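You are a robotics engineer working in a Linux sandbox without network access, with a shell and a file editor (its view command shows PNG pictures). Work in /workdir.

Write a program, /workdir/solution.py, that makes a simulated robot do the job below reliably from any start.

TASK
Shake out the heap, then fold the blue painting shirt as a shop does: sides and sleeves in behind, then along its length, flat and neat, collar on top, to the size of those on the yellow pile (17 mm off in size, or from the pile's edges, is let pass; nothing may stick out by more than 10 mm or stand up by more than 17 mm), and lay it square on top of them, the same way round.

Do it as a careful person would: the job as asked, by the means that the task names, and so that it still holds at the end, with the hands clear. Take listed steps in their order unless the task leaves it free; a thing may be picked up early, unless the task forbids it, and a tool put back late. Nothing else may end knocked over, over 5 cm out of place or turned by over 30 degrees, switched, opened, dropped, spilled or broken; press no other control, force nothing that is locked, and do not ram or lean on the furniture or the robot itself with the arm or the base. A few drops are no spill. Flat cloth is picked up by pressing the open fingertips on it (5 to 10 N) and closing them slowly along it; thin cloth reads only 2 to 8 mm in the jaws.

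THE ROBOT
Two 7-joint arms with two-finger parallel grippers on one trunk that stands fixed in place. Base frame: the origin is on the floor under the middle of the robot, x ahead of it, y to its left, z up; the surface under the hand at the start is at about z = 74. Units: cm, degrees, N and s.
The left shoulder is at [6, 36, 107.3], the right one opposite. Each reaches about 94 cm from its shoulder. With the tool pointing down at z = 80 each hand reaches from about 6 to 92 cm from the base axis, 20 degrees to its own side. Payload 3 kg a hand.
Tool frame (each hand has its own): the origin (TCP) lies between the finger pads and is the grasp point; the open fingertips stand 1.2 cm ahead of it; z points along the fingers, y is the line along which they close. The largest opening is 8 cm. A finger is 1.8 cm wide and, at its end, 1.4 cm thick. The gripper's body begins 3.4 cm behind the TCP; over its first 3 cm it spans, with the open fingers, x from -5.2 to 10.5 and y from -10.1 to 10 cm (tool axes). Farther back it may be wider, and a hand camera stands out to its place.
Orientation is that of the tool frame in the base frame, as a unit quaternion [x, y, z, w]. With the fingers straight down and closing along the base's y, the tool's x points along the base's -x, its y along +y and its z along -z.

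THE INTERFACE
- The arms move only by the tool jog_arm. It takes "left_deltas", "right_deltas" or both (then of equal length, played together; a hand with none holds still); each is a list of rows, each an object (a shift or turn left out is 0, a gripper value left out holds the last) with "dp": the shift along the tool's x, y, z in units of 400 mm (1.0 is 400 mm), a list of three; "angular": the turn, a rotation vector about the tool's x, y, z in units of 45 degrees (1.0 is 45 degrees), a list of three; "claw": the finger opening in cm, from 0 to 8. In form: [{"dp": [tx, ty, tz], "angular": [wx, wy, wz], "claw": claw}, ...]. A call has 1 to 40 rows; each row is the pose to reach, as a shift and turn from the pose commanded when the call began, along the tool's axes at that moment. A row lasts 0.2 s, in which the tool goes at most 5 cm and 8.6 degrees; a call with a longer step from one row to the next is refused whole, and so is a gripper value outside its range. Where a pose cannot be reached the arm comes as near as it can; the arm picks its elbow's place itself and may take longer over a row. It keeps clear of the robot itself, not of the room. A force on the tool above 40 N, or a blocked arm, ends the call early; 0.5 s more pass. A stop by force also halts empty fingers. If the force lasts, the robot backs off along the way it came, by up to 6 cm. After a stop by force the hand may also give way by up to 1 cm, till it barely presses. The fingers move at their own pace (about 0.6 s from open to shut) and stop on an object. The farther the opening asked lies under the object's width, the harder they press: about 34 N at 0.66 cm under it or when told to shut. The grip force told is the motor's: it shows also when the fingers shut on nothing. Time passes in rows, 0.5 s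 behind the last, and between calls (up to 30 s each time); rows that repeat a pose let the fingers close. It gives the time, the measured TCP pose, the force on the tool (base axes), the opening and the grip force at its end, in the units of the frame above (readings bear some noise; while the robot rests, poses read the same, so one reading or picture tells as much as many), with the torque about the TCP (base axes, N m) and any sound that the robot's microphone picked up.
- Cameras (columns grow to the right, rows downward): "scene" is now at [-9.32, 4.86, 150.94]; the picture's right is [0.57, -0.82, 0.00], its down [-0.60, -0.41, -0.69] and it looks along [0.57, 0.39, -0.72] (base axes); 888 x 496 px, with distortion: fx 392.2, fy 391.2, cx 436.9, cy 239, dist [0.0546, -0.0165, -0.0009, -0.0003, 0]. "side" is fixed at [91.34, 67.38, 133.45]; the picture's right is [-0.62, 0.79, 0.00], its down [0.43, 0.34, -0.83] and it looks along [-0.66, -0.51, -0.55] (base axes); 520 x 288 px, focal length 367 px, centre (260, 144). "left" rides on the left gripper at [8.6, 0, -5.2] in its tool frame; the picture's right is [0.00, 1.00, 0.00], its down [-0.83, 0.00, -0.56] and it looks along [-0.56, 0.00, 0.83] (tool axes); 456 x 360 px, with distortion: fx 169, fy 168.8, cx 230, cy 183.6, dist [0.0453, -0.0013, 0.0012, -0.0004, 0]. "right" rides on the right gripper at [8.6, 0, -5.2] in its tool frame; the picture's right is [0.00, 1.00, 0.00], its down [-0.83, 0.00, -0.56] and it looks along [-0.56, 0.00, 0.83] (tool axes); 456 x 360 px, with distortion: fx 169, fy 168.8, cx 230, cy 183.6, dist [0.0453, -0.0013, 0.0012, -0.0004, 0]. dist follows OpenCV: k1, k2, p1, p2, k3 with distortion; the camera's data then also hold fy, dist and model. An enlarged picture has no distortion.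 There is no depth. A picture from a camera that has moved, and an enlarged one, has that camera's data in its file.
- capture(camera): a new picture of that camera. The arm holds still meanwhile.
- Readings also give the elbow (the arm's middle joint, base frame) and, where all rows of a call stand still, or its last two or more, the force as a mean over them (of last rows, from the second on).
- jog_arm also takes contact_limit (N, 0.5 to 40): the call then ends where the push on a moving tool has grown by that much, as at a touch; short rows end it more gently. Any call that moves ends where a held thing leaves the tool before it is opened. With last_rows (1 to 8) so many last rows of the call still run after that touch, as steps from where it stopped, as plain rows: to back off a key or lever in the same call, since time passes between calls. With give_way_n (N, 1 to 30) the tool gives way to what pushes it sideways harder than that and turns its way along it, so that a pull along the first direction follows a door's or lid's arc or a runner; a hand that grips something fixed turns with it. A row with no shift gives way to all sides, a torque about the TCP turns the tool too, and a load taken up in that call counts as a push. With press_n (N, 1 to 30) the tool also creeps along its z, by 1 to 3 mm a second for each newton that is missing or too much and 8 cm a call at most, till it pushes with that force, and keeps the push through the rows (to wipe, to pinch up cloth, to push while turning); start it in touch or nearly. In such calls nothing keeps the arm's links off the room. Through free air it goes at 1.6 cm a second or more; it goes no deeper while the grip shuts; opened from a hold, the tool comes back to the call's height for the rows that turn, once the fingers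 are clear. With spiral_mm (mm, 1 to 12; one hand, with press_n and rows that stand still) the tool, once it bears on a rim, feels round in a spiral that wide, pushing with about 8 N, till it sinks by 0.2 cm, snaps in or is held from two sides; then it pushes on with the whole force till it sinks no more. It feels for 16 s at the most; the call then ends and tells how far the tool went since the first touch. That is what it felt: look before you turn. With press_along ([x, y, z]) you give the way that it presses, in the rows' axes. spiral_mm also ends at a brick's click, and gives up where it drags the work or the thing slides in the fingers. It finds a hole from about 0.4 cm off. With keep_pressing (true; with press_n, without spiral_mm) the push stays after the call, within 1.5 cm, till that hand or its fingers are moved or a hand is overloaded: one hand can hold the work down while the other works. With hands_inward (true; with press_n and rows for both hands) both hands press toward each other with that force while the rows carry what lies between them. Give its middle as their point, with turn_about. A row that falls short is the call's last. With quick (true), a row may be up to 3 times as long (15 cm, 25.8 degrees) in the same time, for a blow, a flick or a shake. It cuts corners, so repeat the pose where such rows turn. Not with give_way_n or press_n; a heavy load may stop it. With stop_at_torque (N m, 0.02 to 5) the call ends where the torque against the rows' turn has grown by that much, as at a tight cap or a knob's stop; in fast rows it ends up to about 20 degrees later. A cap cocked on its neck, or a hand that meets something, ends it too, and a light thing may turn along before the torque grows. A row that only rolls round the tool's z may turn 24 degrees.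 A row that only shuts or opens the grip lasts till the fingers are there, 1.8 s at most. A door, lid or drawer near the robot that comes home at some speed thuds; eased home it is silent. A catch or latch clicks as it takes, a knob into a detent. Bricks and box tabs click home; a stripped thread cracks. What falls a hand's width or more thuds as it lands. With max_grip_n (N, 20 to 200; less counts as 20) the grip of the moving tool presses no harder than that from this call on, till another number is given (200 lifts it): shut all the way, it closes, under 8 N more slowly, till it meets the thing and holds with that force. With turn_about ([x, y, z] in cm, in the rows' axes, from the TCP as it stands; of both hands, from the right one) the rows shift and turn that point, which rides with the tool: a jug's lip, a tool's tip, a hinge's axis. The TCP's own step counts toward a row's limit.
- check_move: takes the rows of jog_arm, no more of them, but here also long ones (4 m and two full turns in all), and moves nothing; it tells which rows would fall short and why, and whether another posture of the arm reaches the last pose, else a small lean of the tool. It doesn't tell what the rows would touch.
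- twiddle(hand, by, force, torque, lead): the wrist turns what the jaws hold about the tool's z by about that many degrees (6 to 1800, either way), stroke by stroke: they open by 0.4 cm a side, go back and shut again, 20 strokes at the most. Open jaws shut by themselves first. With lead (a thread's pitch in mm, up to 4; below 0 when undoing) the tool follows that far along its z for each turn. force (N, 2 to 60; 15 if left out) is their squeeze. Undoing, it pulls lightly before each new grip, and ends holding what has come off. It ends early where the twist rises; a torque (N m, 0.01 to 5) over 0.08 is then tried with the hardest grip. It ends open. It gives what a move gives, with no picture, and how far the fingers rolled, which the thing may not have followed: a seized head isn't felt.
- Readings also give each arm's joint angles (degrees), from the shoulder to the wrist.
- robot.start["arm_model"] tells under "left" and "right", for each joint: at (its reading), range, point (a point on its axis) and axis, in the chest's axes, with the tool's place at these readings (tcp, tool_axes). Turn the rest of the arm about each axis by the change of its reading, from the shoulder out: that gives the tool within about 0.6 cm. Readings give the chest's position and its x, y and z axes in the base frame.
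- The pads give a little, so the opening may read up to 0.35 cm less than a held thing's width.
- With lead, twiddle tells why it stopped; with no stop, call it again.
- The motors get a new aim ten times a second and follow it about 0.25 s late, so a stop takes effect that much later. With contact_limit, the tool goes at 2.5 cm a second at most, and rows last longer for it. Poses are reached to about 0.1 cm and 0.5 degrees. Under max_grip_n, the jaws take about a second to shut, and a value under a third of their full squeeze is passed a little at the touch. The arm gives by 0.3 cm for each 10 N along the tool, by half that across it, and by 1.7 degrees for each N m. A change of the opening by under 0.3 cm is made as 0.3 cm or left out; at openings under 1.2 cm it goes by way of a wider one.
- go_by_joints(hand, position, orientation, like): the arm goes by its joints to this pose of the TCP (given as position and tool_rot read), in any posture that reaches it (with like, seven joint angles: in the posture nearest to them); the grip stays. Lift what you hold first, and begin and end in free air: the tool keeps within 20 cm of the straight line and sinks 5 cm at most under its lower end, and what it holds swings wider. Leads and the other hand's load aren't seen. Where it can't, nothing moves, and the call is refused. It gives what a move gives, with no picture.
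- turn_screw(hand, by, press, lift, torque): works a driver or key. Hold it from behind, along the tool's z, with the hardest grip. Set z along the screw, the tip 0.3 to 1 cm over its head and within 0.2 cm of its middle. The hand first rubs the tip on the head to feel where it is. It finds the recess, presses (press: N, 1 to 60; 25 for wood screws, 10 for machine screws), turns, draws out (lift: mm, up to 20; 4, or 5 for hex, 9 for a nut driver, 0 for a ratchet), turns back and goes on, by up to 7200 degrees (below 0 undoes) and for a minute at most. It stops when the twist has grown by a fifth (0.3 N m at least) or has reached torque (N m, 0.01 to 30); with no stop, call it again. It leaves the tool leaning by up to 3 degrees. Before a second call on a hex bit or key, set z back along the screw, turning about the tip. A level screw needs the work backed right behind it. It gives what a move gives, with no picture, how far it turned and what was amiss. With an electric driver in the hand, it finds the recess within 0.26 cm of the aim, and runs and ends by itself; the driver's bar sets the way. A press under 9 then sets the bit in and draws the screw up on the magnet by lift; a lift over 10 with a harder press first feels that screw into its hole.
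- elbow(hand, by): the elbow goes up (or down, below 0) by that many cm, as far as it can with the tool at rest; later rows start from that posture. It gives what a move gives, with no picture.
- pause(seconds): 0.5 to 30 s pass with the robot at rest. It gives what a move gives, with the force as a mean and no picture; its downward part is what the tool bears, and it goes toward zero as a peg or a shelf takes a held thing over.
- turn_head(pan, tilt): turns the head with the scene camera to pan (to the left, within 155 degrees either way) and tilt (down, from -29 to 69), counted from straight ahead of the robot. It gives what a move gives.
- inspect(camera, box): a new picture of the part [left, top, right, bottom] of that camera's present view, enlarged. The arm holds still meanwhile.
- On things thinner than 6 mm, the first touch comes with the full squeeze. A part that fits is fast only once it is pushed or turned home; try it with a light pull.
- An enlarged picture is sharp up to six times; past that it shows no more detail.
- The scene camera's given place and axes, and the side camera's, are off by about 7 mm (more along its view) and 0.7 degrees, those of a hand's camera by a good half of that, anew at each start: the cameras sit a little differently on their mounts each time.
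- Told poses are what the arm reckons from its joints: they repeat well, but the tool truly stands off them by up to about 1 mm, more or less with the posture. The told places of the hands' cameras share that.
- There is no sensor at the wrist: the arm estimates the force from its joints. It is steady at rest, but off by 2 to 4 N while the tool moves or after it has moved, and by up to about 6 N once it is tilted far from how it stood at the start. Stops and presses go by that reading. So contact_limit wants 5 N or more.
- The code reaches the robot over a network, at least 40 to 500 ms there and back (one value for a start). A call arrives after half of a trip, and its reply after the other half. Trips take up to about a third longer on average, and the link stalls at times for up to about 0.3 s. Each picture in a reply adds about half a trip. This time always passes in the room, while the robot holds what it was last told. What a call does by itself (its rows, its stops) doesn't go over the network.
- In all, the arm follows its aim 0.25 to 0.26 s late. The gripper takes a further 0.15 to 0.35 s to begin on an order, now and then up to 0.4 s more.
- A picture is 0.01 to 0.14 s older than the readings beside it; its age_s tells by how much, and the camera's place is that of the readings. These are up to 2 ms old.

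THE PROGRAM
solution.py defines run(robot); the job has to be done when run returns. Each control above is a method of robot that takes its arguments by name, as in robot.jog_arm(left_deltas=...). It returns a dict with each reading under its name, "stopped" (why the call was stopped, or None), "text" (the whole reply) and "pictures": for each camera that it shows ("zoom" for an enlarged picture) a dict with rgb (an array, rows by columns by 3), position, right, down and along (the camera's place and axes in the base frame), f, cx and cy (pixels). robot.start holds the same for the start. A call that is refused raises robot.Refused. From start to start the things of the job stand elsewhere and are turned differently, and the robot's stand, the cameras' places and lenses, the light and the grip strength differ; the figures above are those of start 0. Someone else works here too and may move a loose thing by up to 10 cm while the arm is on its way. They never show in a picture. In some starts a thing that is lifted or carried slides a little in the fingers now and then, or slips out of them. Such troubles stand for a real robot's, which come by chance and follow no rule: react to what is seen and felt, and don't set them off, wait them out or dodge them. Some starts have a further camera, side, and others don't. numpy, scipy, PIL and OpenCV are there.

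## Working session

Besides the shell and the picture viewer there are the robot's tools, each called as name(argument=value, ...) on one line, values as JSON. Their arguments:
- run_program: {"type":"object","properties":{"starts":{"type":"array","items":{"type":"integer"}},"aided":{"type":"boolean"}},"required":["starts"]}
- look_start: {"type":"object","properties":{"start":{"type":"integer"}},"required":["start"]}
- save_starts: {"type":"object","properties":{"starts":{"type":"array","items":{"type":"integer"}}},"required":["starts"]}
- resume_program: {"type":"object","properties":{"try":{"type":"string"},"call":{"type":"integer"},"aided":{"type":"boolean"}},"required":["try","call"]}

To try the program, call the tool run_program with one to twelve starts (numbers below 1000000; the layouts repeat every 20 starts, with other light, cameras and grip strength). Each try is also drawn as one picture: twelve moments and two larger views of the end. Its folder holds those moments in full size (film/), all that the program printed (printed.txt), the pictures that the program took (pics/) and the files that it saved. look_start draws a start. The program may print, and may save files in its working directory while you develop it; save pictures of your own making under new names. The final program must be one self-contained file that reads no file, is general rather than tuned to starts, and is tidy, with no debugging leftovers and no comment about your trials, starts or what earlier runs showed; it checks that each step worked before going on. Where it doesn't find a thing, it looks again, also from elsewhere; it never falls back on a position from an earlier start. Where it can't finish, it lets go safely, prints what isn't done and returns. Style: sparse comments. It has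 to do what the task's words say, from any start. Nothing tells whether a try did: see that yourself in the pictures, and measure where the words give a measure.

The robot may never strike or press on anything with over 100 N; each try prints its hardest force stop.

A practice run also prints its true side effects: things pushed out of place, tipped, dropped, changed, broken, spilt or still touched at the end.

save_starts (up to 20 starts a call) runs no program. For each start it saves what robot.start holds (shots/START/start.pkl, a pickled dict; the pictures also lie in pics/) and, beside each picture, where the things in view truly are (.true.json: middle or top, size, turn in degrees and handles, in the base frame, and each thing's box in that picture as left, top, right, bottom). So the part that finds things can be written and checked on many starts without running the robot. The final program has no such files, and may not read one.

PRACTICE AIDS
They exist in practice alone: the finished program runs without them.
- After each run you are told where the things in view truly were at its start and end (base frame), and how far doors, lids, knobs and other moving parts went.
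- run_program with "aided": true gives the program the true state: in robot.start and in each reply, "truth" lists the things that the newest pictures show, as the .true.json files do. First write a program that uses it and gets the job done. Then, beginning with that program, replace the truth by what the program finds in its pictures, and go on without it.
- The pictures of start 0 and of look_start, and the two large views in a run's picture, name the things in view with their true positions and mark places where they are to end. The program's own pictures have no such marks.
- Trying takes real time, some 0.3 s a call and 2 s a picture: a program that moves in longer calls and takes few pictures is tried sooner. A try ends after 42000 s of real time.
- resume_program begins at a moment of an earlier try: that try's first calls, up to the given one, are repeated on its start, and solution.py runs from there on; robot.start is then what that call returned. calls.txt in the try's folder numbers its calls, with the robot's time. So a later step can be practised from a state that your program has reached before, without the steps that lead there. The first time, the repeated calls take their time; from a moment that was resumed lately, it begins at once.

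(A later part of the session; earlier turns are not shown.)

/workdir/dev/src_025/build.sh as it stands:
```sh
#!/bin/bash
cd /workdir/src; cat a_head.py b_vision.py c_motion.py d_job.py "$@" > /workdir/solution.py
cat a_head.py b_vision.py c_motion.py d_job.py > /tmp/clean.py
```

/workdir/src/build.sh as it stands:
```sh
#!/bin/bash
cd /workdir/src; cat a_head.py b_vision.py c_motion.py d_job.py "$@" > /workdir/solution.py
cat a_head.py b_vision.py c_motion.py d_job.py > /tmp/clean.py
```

```bash
cd /workdir; ls; ls src dev; wc -l src/*; cat build.sh; cat src/a_head.py src/b_vision.py
```

```text
dev
pics
runs
shots
solution.py
src
start0
dev:
chain.py
e1.py
e2.py
faces.pkl
kin.py
lay_search.py
lib0.py
lib1.py
lib2.py
lib3.py
m1.jpg
m5.jpg
m9.jpg
m_left.jpg
m_right.jpg
m_scene.jpg
mock.py
piles.py
r1.py
r2.py
r3.py
r4.py
r5.py
r6.py
r7.py
r8.py
src_025
sur
t.py
tone.py
v.jpg
v1.jpg
vis.py

src:
a_head.py
b_vision.py
build.sh
c_motion.py
d_job.py
ed.py
faces.py
faces2.py
mock2.py
mock3.py
seq.py
t1.py
t2.py
t3.py
t4.py
tc.py
tv.py
v.py
y_all.py
y_back.py
y_pat.py
y_pin.py
y_place.py
z_dev.py
   63 src/a_head.py
  219 src/b_vision.py
    3 src/build.sh
  179 src/c_motion.py
  541 src/d_job.py
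    4 src/ed.py
   22 src/faces.py
   18 src/faces2.py
  127 src/mock2.py
   92 src/mock3.py
   24 src/seq.py
   15 src/t1.py
   15 src/t2.py
    3 src/t3.py
    3 src/t4.py
    8 src/tc.py
   19 src/tv.py
   30 src/v.py
   37 src/y_all.py
   22 src/y_back.py
   21 src/y_pat.py
   27 src/y_pin.py
   12 src/y_place.py
   82 src/z_dev.py
 1586 total
"""Shakes out the blue shirt, folds it like the yellow ones and lays it on their pile.

Lengths are in cm and angles in degrees, in the base frame. A hand's pose is the array
[x, y, z, yaw, lean_x, lean_y, opening]: at yaw 0 the fingers close along y and the camera is
toward -x; the lean points where the fingers point, and its length is their tilt.
"""
from contextlib import suppress
from functools import cached_property
from itertools import product

import cv2
import numpy as np
from scipy import ndimage as ndi
from scipy.spatial.transform import Rotation

TABLE = 74.0
TIME_LIMIT = 1100
HANDS = ('left', 'right')
SHOULDER = {'left': np.array([6, 36, 107.3]), 'right': np.array([6, -36, 107.3])}
DOWN = Rotation.from_quat([0, 1, 0, 0])
HAND_CAMERA = np.array([8.6, 0, -5.2])
HAND_HULL = np.array([[10.4, 2, -3.9], [10.4, -2, -3.9], [3, 10, -3.7], [3, -10, -3.7],
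                      [-3, 10, -3.7], [-3, -10, -3.7], [-5.2, 0, -3.4]])
ELBOW_UP = [0, 0, 0, 120, 0, 60, 0]
PARK = np.array([60., -28, 100, 20, 0, 0, 8])
WORK_AREA = np.array([60., 42])
SPREAD = 2.2  # by this much the folded strip widens when it is lifted and laid again
CELL = 0.2
GRID = np.stack(np.meshgrid(np.arange(24, 104, CELL), np.arange(-24, 92, CELL), indexing='ij'), -1)


class Setback(Exception):
    """A step did not come out as planned."""


class Miss(Setback):
    """A pinch caught nothing."""


def unit(angle):
    return np.array([np.cos(np.radians(angle)), np.sin(np.radians(angle))])


def axes_of(angle):
    return np.array([unit(angle), unit(angle + 90)])


def heading(vector):
    return np.degrees(np.arctan2(vector[1], vector[0]))


def near(angle, middle, period=360):
    return (angle - middle + period / 2) % period - period / 2 + middle


def norm(vector):
    return np.linalg.norm(vector, axis=-1)


def peak(points, score):
    return points[np.argmax(score)]


# ---------------------------------------------------------------- seeing

def project(picture, points):
    offset = points - np.asarray(picture['position'])
    depth = offset @ picture['along']
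    x, y = (offset @ picture[axis] / np.maximum(depth, 1e-3) for axis in ('right', 'down'))
    k1, k2, p1, p2, k3 = picture.get('dist', np.zeros(5))
    r2 = np.minimum(x * x + y * y, 4)
    gain = 1 + r2 * (k1 + r2 * (k2 + r2 * k3))
    x, y = (x * gain + 2 * p1 * x * y + p2 * (r2 + 2 * x * x),
            y * gain + 2 * p2 * x * y + p1 * (r2 + 2 * y * y))
    pixels = np.stack([picture['f'] * x + picture['cx'],
                       picture.get('fy', picture['f']) * y + picture['cy']], -1)
    return np.where(depth[..., None] > 0, pixels, -9).astype(np.float32)


def from_above(picture, height, grid=GRID):
    """Log colours of a level plane, and where the picture shows it."""
    pixels = project(picture, np.dstack([grid, np.full(grid.shape[:2], height)]))
    seen = ((pixels >= 0) & (pixels <= np.array(picture['rgb'].shape[1::-1]) - 1)).all(-1)
    rgb = cv2.GaussianBlur(picture['rgb'], (0, 0), 0.7)
    rgb = cv2.remap(rgb, pixels, None, cv2.INTER_LINEAR, borderMode=cv2.BORDER_REPLICATE)
    return np.log(rgb.astype(np.float32) + 8), seen


def balanced(colours, where):
    """Log colours relative to the grey of the table."""
    grey = where & (np.ptp(colours, axis=-1) < 0.3)
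    return colours - np.median(colours[grey if grey.any() else where], axis=0)


def patches(mask):
    labels, count = ndi.label(mask)
    sizes = np.bincount(labels.ravel(), minlength=count + 1)
    sizes[0] = 0
    return labels, sizes


def count_spots(cloth):
    return int((patches(ndi.binary_fill_holes(cloth) & ~cloth)[1] >= 4).sum())


def find_table_front(picture):
    colours, seen = from_above(picture, TABLE)
    other = norm(balanced(colours, seen & (GRID[..., 0] > 45))) > 0.35
    beyond = ((other & seen).sum(1) > 0.7 * seen.sum(1)) & (GRID[:, 0, 0] < 45)
    if not beyond.any():
        raise Setback('the front edge of the table is not in view')
    return GRID[beyond, 0, 0].max()


def find_cloth(picture, colour, front, height=TABLE + 0.3):
    """The largest blue or yellow cloth on the table, or None."""
    colours, seen = from_above(picture, height)
    on_table = seen & (GRID[..., 0] > front + 0.5)
    if not on_table.any():
        return None
    colours = balanced(colours, on_table)
    red, green, blue = np.moveaxis(colours, -1, 0)
    if colour == 'blue':
        plain = seen & (blue - red > 0.38) & (blue > green) & (blue > np.where(on_table, -1.7, -0.6))
    else:
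        plain = on_table & (red - blue > 0.42) & (red - green < 0.3) & (red > -0.9)
    labels, sizes = patches(ndi.binary_opening(plain, iterations=2))
    if sizes.max() * CELL ** 2 < 60:
        return None
    body = labels == sizes.argmax()
    # Printed spots on the rim belong to the cloth.
    labels, sizes = patches(on_table & ~plain & (np.ptp(colours, axis=-1) > 0.25) & (colours.max(-1) > -0.5))
    spots = (sizes * CELL ** 2 < 9)[labels] & (labels > 0)
    whole = ndi.binary_closing(body | spots | plain & ndi.binary_dilation(body, iterations=3))
    whole = ndi.binary_fill_holes(ndi.binary_propagation(body, mask=ndi.binary_opening(whole) | body))
    return Shape(picture, whole, whole & plain, seen)


class Shape:
    """A cloth seen from above; its outline runs counter-clockwise in even steps."""
    STEP = 0.25

    def __init__(self, picture, mask, plain, seen):
        self.picture, self.mask, self.plain = picture, mask, plain
        self.points = GRID[mask]
        self.centre = self.points.mean(0)
        self.cut_off = (ndi.binary_dilation(mask, iterations=2) & ~seen & (GRID[..., 0] > 36)).any()
        contour = max(cv2.findContours(mask.astype(np.uint8), cv2.RETR_EXTERNAL, cv2.CHAIN_APPROX_NONE)[0], key=len)
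        line = ndi.gaussian_filter1d(GRID[contour[:, 0, 1], contour[:, 0, 0]], 1, axis=0, mode='wrap')
        if cv2.contourArea(line.astype(np.float32), True) < 0:
            line = line[::-1]
        line = np.vstack([line, line[:1]])
        run = np.r_[0, np.cumsum(norm(np.diff(line, axis=0)))]
        line = np.stack([np.interp(np.arange(0, run[-1], self.STEP), run, c) for c in line.T], -1)
        tangent = np.roll(line, -3, 0) - np.roll(line, 3, 0)
        self.normal = tangent[:, ::-1] * [1, -1] / np.maximum(norm(tangent), 1e-6)[:, None]
        self.outline = line + self.normal * CELL / 2

    def covers(self, points):
        cells = np.round((points - GRID[0, 0]) / CELL).astype(int)
        cells = np.clip(cells, 0, np.array(self.mask.shape) - 1)
        return self.mask[cells[..., 0], cells[..., 1]]

    def rim(self, inside, way):
        """Where a line from a point of the cloth leaves it for good."""
        line = inside + np.arange(0, 40, 0.1)[:, None] * way
        hits = np.nonzero(self.covers(line))[0]
        if not len(hits):
            raise Setback('the shirt does not lie as expected')
        return line[hits[-1]]

    def farthest(self, way):
        return peak(self.outline, self.outline @ way)

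    def bulk(self, points):
        """The area of cloth close around each point; it is least at a sharp tip."""
        return np.array([(norm(self.points - point) < 3).sum() for point in points]) * CELL ** 2

    def face_up(self):
        return count_spots(self.plain) >= 4

    def side(self, facing):
        """The straight side that faces about this way: a point on it and the way it truly faces."""
        for _ in range(2):
            out = unit(facing)
            points = self.outline[(self.normal @ out > 0.92) & ((self.outline - self.centre) @ out > 0)]
            if len(points) < 20:
                raise Setback('the cloth has no straight side')
            line = cv2.fitLine(points.astype(np.float32), cv2.DIST_HUBER, 0.2, 0.01, 0.01).ravel()
            facing = near(heading(line) + 90, facing, 180)
        return line[2:].astype(float), facing


class Collar:
    """Two points of an outline taken as the corners of the collar, with the shoulders beside them."""

    def __init__(self, shape, first, last):
        self.picture = shape.picture
        line = np.roll(shape.outline, -first, 0)
        count = (last - first) % len(line)
        a, b = line[0], line[count]
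        width = norm(b - a)
        self.middle, self.facing = (a + b) / 2, heading(b - a) - 90
        up, across = unit(self.facing), unit(self.facing + 90)
        depth = (a - line[:count + 1]) @ up
        bow = np.sin(np.linspace(0, np.pi, count + 1)) ** 0.7
        dip = depth @ bow / (bow @ bow)
        self.back = self.middle - up * dip
        self.misfit = ((width - 9.6) / 1.1) ** 2 + ((dip - 1.3) / 0.5) ** 2 + np.mean((depth - dip * bow) ** 2) / 0.03
        behind = self.middle - np.array([[4, 0], [8, 0], [8, 5], [8, -5], [12, 0]]) @ [up, across]
        self.misfit += 10 * (~shape.covers(behind)).sum()
        self.grips, self.flanks = [], []
        for flank, out in ((line[:-45:-1], -across), (line[count:count + 44], across)):
            end = 14
            while end < 34 and self.bulge(flank[5:end + 3]) < 0.6:
                end += 1
            way = (flank[end] - flank[5]) / norm(flank[end] - flank[5])
            slope = heading([way @ out, -way @ up])
            step = (self.middle - flank[8]) @ up
            self.misfit += ((slope - 24) / 14) ** 2 + ((step - 1.4) / 0.7) ** 2
            self.grips.append(flank[end - 1] - 1.2 * (up * (way @ out) - out * (way @ up)))
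            self.flanks.append(norm(flank[end - 1] - flank[0]))
        self.span = width - 0.8 + 0.87 * sum(self.flanks)

    @cached_property
    def face_up(self):
        """Whether the deep seam of the front neckline shows, as a dark line that can be followed round."""
        turn, out = np.meshgrid(np.radians(np.linspace(-72, 72, 40)), np.arange(-1.6, 1.6, 0.08), indexing='ij')
        local = np.dstack([-1.7 - (4.6 + out) * np.cos(turn), (5.4 + out) * np.sin(turn)])
        colours, _ = from_above(self.picture, TABLE + 0.4, self.middle + local @ axes_of(self.facing))
        light = ndi.gaussian_filter(colours.mean(-1), (1, 0.5))
        dark = np.clip((np.minimum(light[:, :-10], light[:, 10:]) - light[:, 5:-5]) / 0.08, 0, 1)
        trail = np.zeros(dark.shape[1])
        for row in dark:
            trail = ndi.maximum_filter1d(trail, 3) + row
        return trail.max() / len(dark) > 0.46

    def local(self, points):
        return (points - self.middle) @ axes_of(self.facing).T

    @staticmethod
    def bulge(line):
        return np.abs((line - line[0]) @ unit(heading(line[-1] - line[0]) + 90)).max()


def find_collar(shape, misfit):
    """The outline's best collar, or None; one that shows the neckline may fit less well."""
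    before, after = np.roll(shape.normal, 3, 0), np.roll(shape.normal, -3, 0)
    bend = np.arctan2(before[:, 0] * after[:, 1] - before[:, 1] * after[:, 0], (before * after).sum(1))
    corners = np.nonzero((bend > 0.35) & (bend == ndi.maximum_filter1d(bend, 9, mode='wrap')))[0]
    collars = [Collar(shape, first, last) for first, last in product(corners, corners)
               if 7.5 < (last - first) % len(bend) * shape.STEP < 14]
    found = [(collar.misfit - 6 * collar.face_up, collar) for collar in collars
             if collar.misfit < misfit + 2 and (collar.misfit < misfit or collar.face_up)]
    return min(found, key=lambda option: option[0])[1] if found else None


class Pile:
    """The top yellow shirt; `facing` points from its fold to its collar."""

    def __init__(self, shape, top):
        self.top = top
        self.hull = cv2.convexHull(shape.outline.astype(np.float32))
        _, (a, b), angle = cv2.minAreaRect(self.hull)
        facing = angle if a > b else angle + 90
        facing = (shape.side(facing - 90)[1] + shape.side(facing + 90)[1]) / 2
        printed = GRID[ndi.binary_erosion(shape.mask, iterations=3) & ~shape.plain]
        if len(printed) and (printed.mean(0) - shape.centre) @ unit(facing) > 0:
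            facing += 180
        self.facing = near(facing, 0)
        axes = axes_of(self.facing)
        local = shape.outline @ axes.T
        self.length, self.width = np.ptp(local, axis=0)
        self.centre = np.array([(local[:, 0].min() + local[:, 0].max()) / 2, shape.centre @ axes[1]]) @ axes

    def at(self, along, across):
        return self.centre + along * unit(self.facing) + across * unit(self.facing + 90)

    def distance(self, point):
        return -cv2.pointPolygonTest(self.hull, (float(point[0]), float(point[1])), True)

cat: build.sh: No such file or directory
```

```bash
cd /workdir; cat src/c_motion.py
```

```text
# ---------------------------------------------------------------- moving

def attitude(pose):
    yaw, lean_x, lean_y = np.radians(pose[3:6])
    return Rotation.from_rotvec([lean_y, -lean_x, 0]) * Rotation.from_rotvec([0, 0, yaw]) * DOWN


def tips_at(point, height, yaw, lean=(0, 0), opening=0.0):
    """The pose that has the fingertips around a point, with their lowest edge at this height."""
    pose = np.r_[point, 0, yaw, lean, opening].astype(float)
    axes = attitude(pose).as_matrix()
    pose[:2] -= 0.9 * axes[:2, 2]
    pose[2] = height + np.abs(axes[2]) @ (0.9, opening / 2 + 1.4, 1.2)
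    return pose


def fingertips(pose):
    return pose[:2] + 0.9 * attitude(pose).apply([0, 0, 1])[:2]


def shifted(pose, way=(0, 0), up=0.0, opening=None):
    pose = pose + np.r_[way, up, 0, 0, 0, 0]
    if opening is not None:
        pose[6] = opening
    return pose


def stretch(hand, pose):
    """Distance from shoulder to wrist; the arm is straight at about 71.7."""
    axis = attitude(pose).apply([0, 0, 1])
    arm = pose[:3] - 21 * axis - SHOULDER[hand]
    return np.hypot(norm(arm - (arm @ axis) * axis) - 8.8, arm @ axis)


def outward(hand, point):
    return heading(point[:2] - SHOULDER[hand][:2])


def easy_yaw(hand, point, yaw):
    """Of the two yaws that close along the same line, the one in the middle of the wrist's range."""
    return near(yaw, outward(hand, point) + (30 if hand == 'right' else -30), 180)


def turn_between(a, b):
    return abs(b[3] - a[3]) + norm(b[4:6] - a[4:6])


class Arms:
    """Moves the hands in step through keys: dicts of a pose per hand and, if wanted, a 'step' per row."""

    def __init__(self, robot):
        self.robot = robot
        self.pose = {hand: np.r_[np.zeros(6), robot.start[hand + '_grip_width']] for hand in HANDS}
        self.read(robot.start)

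    def read(self, reply):
        self.state = reply
        for hand in HANDS:
            turn = Rotation.from_quat(reply[hand + '_tool_rot'])
            axis = turn.apply([0, 0, 1])
            lean = np.degrees(np.arctan2(norm(axis[:2]), -axis[2])) * unit(heading(axis))
            yaw = -(attitude(np.r_[0, 0, 0, 0, lean]).inv() * turn).as_rotvec(degrees=True)[2]
            old = self.pose[hand]
            self.pose[hand] = np.r_[reply[hand + '_position'], near(yaw, old[3]), lean, old[6]]

    def grip(self, hand):
        return self.state[hand + '_grip_width']

    def holds(self, hand):
        return self.pose[hand][6] == 0 and self.grip(hand) > 0.08

    def trace(self, keys, coarse=False):
        paths = {hand: [self.pose[hand]] for hand in HANDS if any(hand in key for key in keys)}
        for key in keys:
            step, turn = (30, 45) if coarse else (key.get('step', 4.6), 8.4)
            legs = [(path, key.get(hand, path[-1])) for hand, path in paths.items()]
            count = max(int(max(norm(end[:3] - path[-1][:3]) / step, turn_between(path[-1], end) / turn)) + 1
                        for path, end in legs)
            for path, end in legs:
                leg = np.linspace(path[-1], end, count + 1)[1:]
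                leg[:, 6] = end[6]
                path.extend(leg)
        return {hand: path[1:] for hand, path in paths.items()}

    def rows(self, paths):
        calls = {}
        for hand, path in paths.items():
            start = self.pose[hand]
            back, opening, turn = attitude(start).inv(), start[6], np.zeros(3)
            rows = calls[hand + '_deltas'] = []
            for pose in path:
                short = (back * attitude(pose)).as_rotvec(degrees=True)
                turn = min(short, short * (1 - 360 / max(norm(short), 1e-6)), key=lambda way: norm(way - turn))
                rows.append({'dp': (back.apply(pose[:3] - start[:3]) / 40).tolist(), 'angular': (turn / 45).tolist()})
                if pose[6] != opening:
                    opening = rows[-1]['claw'] = float(pose[6])
        return calls

    def reaches(self, keys):
        paths = {hand: path[:40] for hand, path in self.trace(keys, coarse=True).items()}
        return 'every row is in reach' in self.robot.check_move(**self.rows(paths))['text']

    def jog(self, paths, **options):
        try:
            reply = self.robot.jog_arm(**self.rows(paths), **options)
        except self.robot.Refused as refusal:
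            raise Setback(f'a move was refused: {refusal}') from refusal
        for hand, path in paths.items():
            self.pose[hand] = path[-1]
        self.read(reply)
        if reply['stopped']:
            raise Setback(f"a move was stopped: {reply['stopped']}")

    def move(self, *keys, holding=(), exact=True):
        paths = self.trace(keys)
        while any(paths.values()):
            count = max(1, min(sum(turn_between(self.pose[hand], pose) < 165 for pose in path[:40])
                               for hand, path in paths.items()))
            self.jog({hand: path[:count] for hand, path in paths.items()})
            for hand, path in paths.items():
                if exact and norm(self.pose[hand][:3] - path[count - 1][:3]) > 1.5:
                    raise Setback(f'the {hand} hand fell short')
            paths = {hand: path[count:] for hand, path in paths.items()}
        self.check(holding)

    def check(self, hands):
        for hand in hands:
            if not self.holds(hand):
                raise Setback(f'the {hand} hand has no hold of the cloth')

    def shake(self, hands, depth, times):
        paths = {hand: [shifted(self.pose[hand], up=-depth), self.pose[hand]] * times + [self.pose[hand]] * 2
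                 for hand in hands}
        self.jog(paths, quick=True)
        self.check(hands)

    def pull_taut(self, most):
        """Moves the left hand away from the right one until the cloth pulls; returns their distance."""
        apart = fingertips(self.pose['left']) - fingertips(self.pose['right'])
        way, start = unit(heading(apart)), self.pose['left']
        path = [shifted(start, way * more) for more in np.arange(0.5, most - norm(apart), 0.5)[:40]]
        if path:
            with suppress(Setback):
                self.jog({'left': path}, contact_limit=5)
        self.check(HANDS)
        return norm(fingertips(self.pose['left']) - fingertips(self.pose['right'])) - 1

    def pinch(self, hands, force, creep=np.zeros(2)):
        """Presses the open fingertips on the cloth and shuts them slowly; creep keeps one finger in place."""
        count = int((max(self.pose[hand][6] for hand in hands) - 1.2) / 0.5)
        paths = {}
        for hand in hands:
            pose = self.pose[hand]
            openings = [pose[6], *np.linspace(pose[6], 1.2, count + 1), 0]
            paths[hand] = [shifted(pose, creep * (pose[6] - max(opening, 0.6)) / 2, 0, opening) for opening in openings]
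        self.jog(paths, press_n=force)
        if not all(map(self.holds, hands)):
            raise Miss('a pinch caught nothing')

    def release(self, hands, sweep=np.zeros(2), opening=4.0, rise=8):
        """Opens, strokes the pinched ridge flat and rises."""
        low = {}
        for hand in hands:
            pose = self.pose[hand]
            low[hand] = shifted(pose, up=abs(attitude(pose).as_matrix()[2, 1]) * opening / 2, opening=opening)
        self.move(low, *({hand: shifted(low[hand], sweep * part, up) for hand in hands}
                         for part, up in ((0.5, 0), (1, 0), (1, rise))))

    def settle(self, hand, pose):
        """Goes to a pose by the joints if the arm has not got there, or only in a twisted posture."""
        joints = self.state[hand + '_joint angles']
        if abs(joints[2]) > 60 or abs(joints[4]) > 90 or norm(self.pose[hand][:3] - pose[:3]) > 1.5:
            with suppress(self.robot.Refused):
                reply = self.robot.go_by_joints(hand=hand, position=pose[:3].tolist(), like=ELBOW_UP,
                                                orientation=attitude(pose).as_quat().tolist())
                self.pose[hand] = pose
                self.read(reply)
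```

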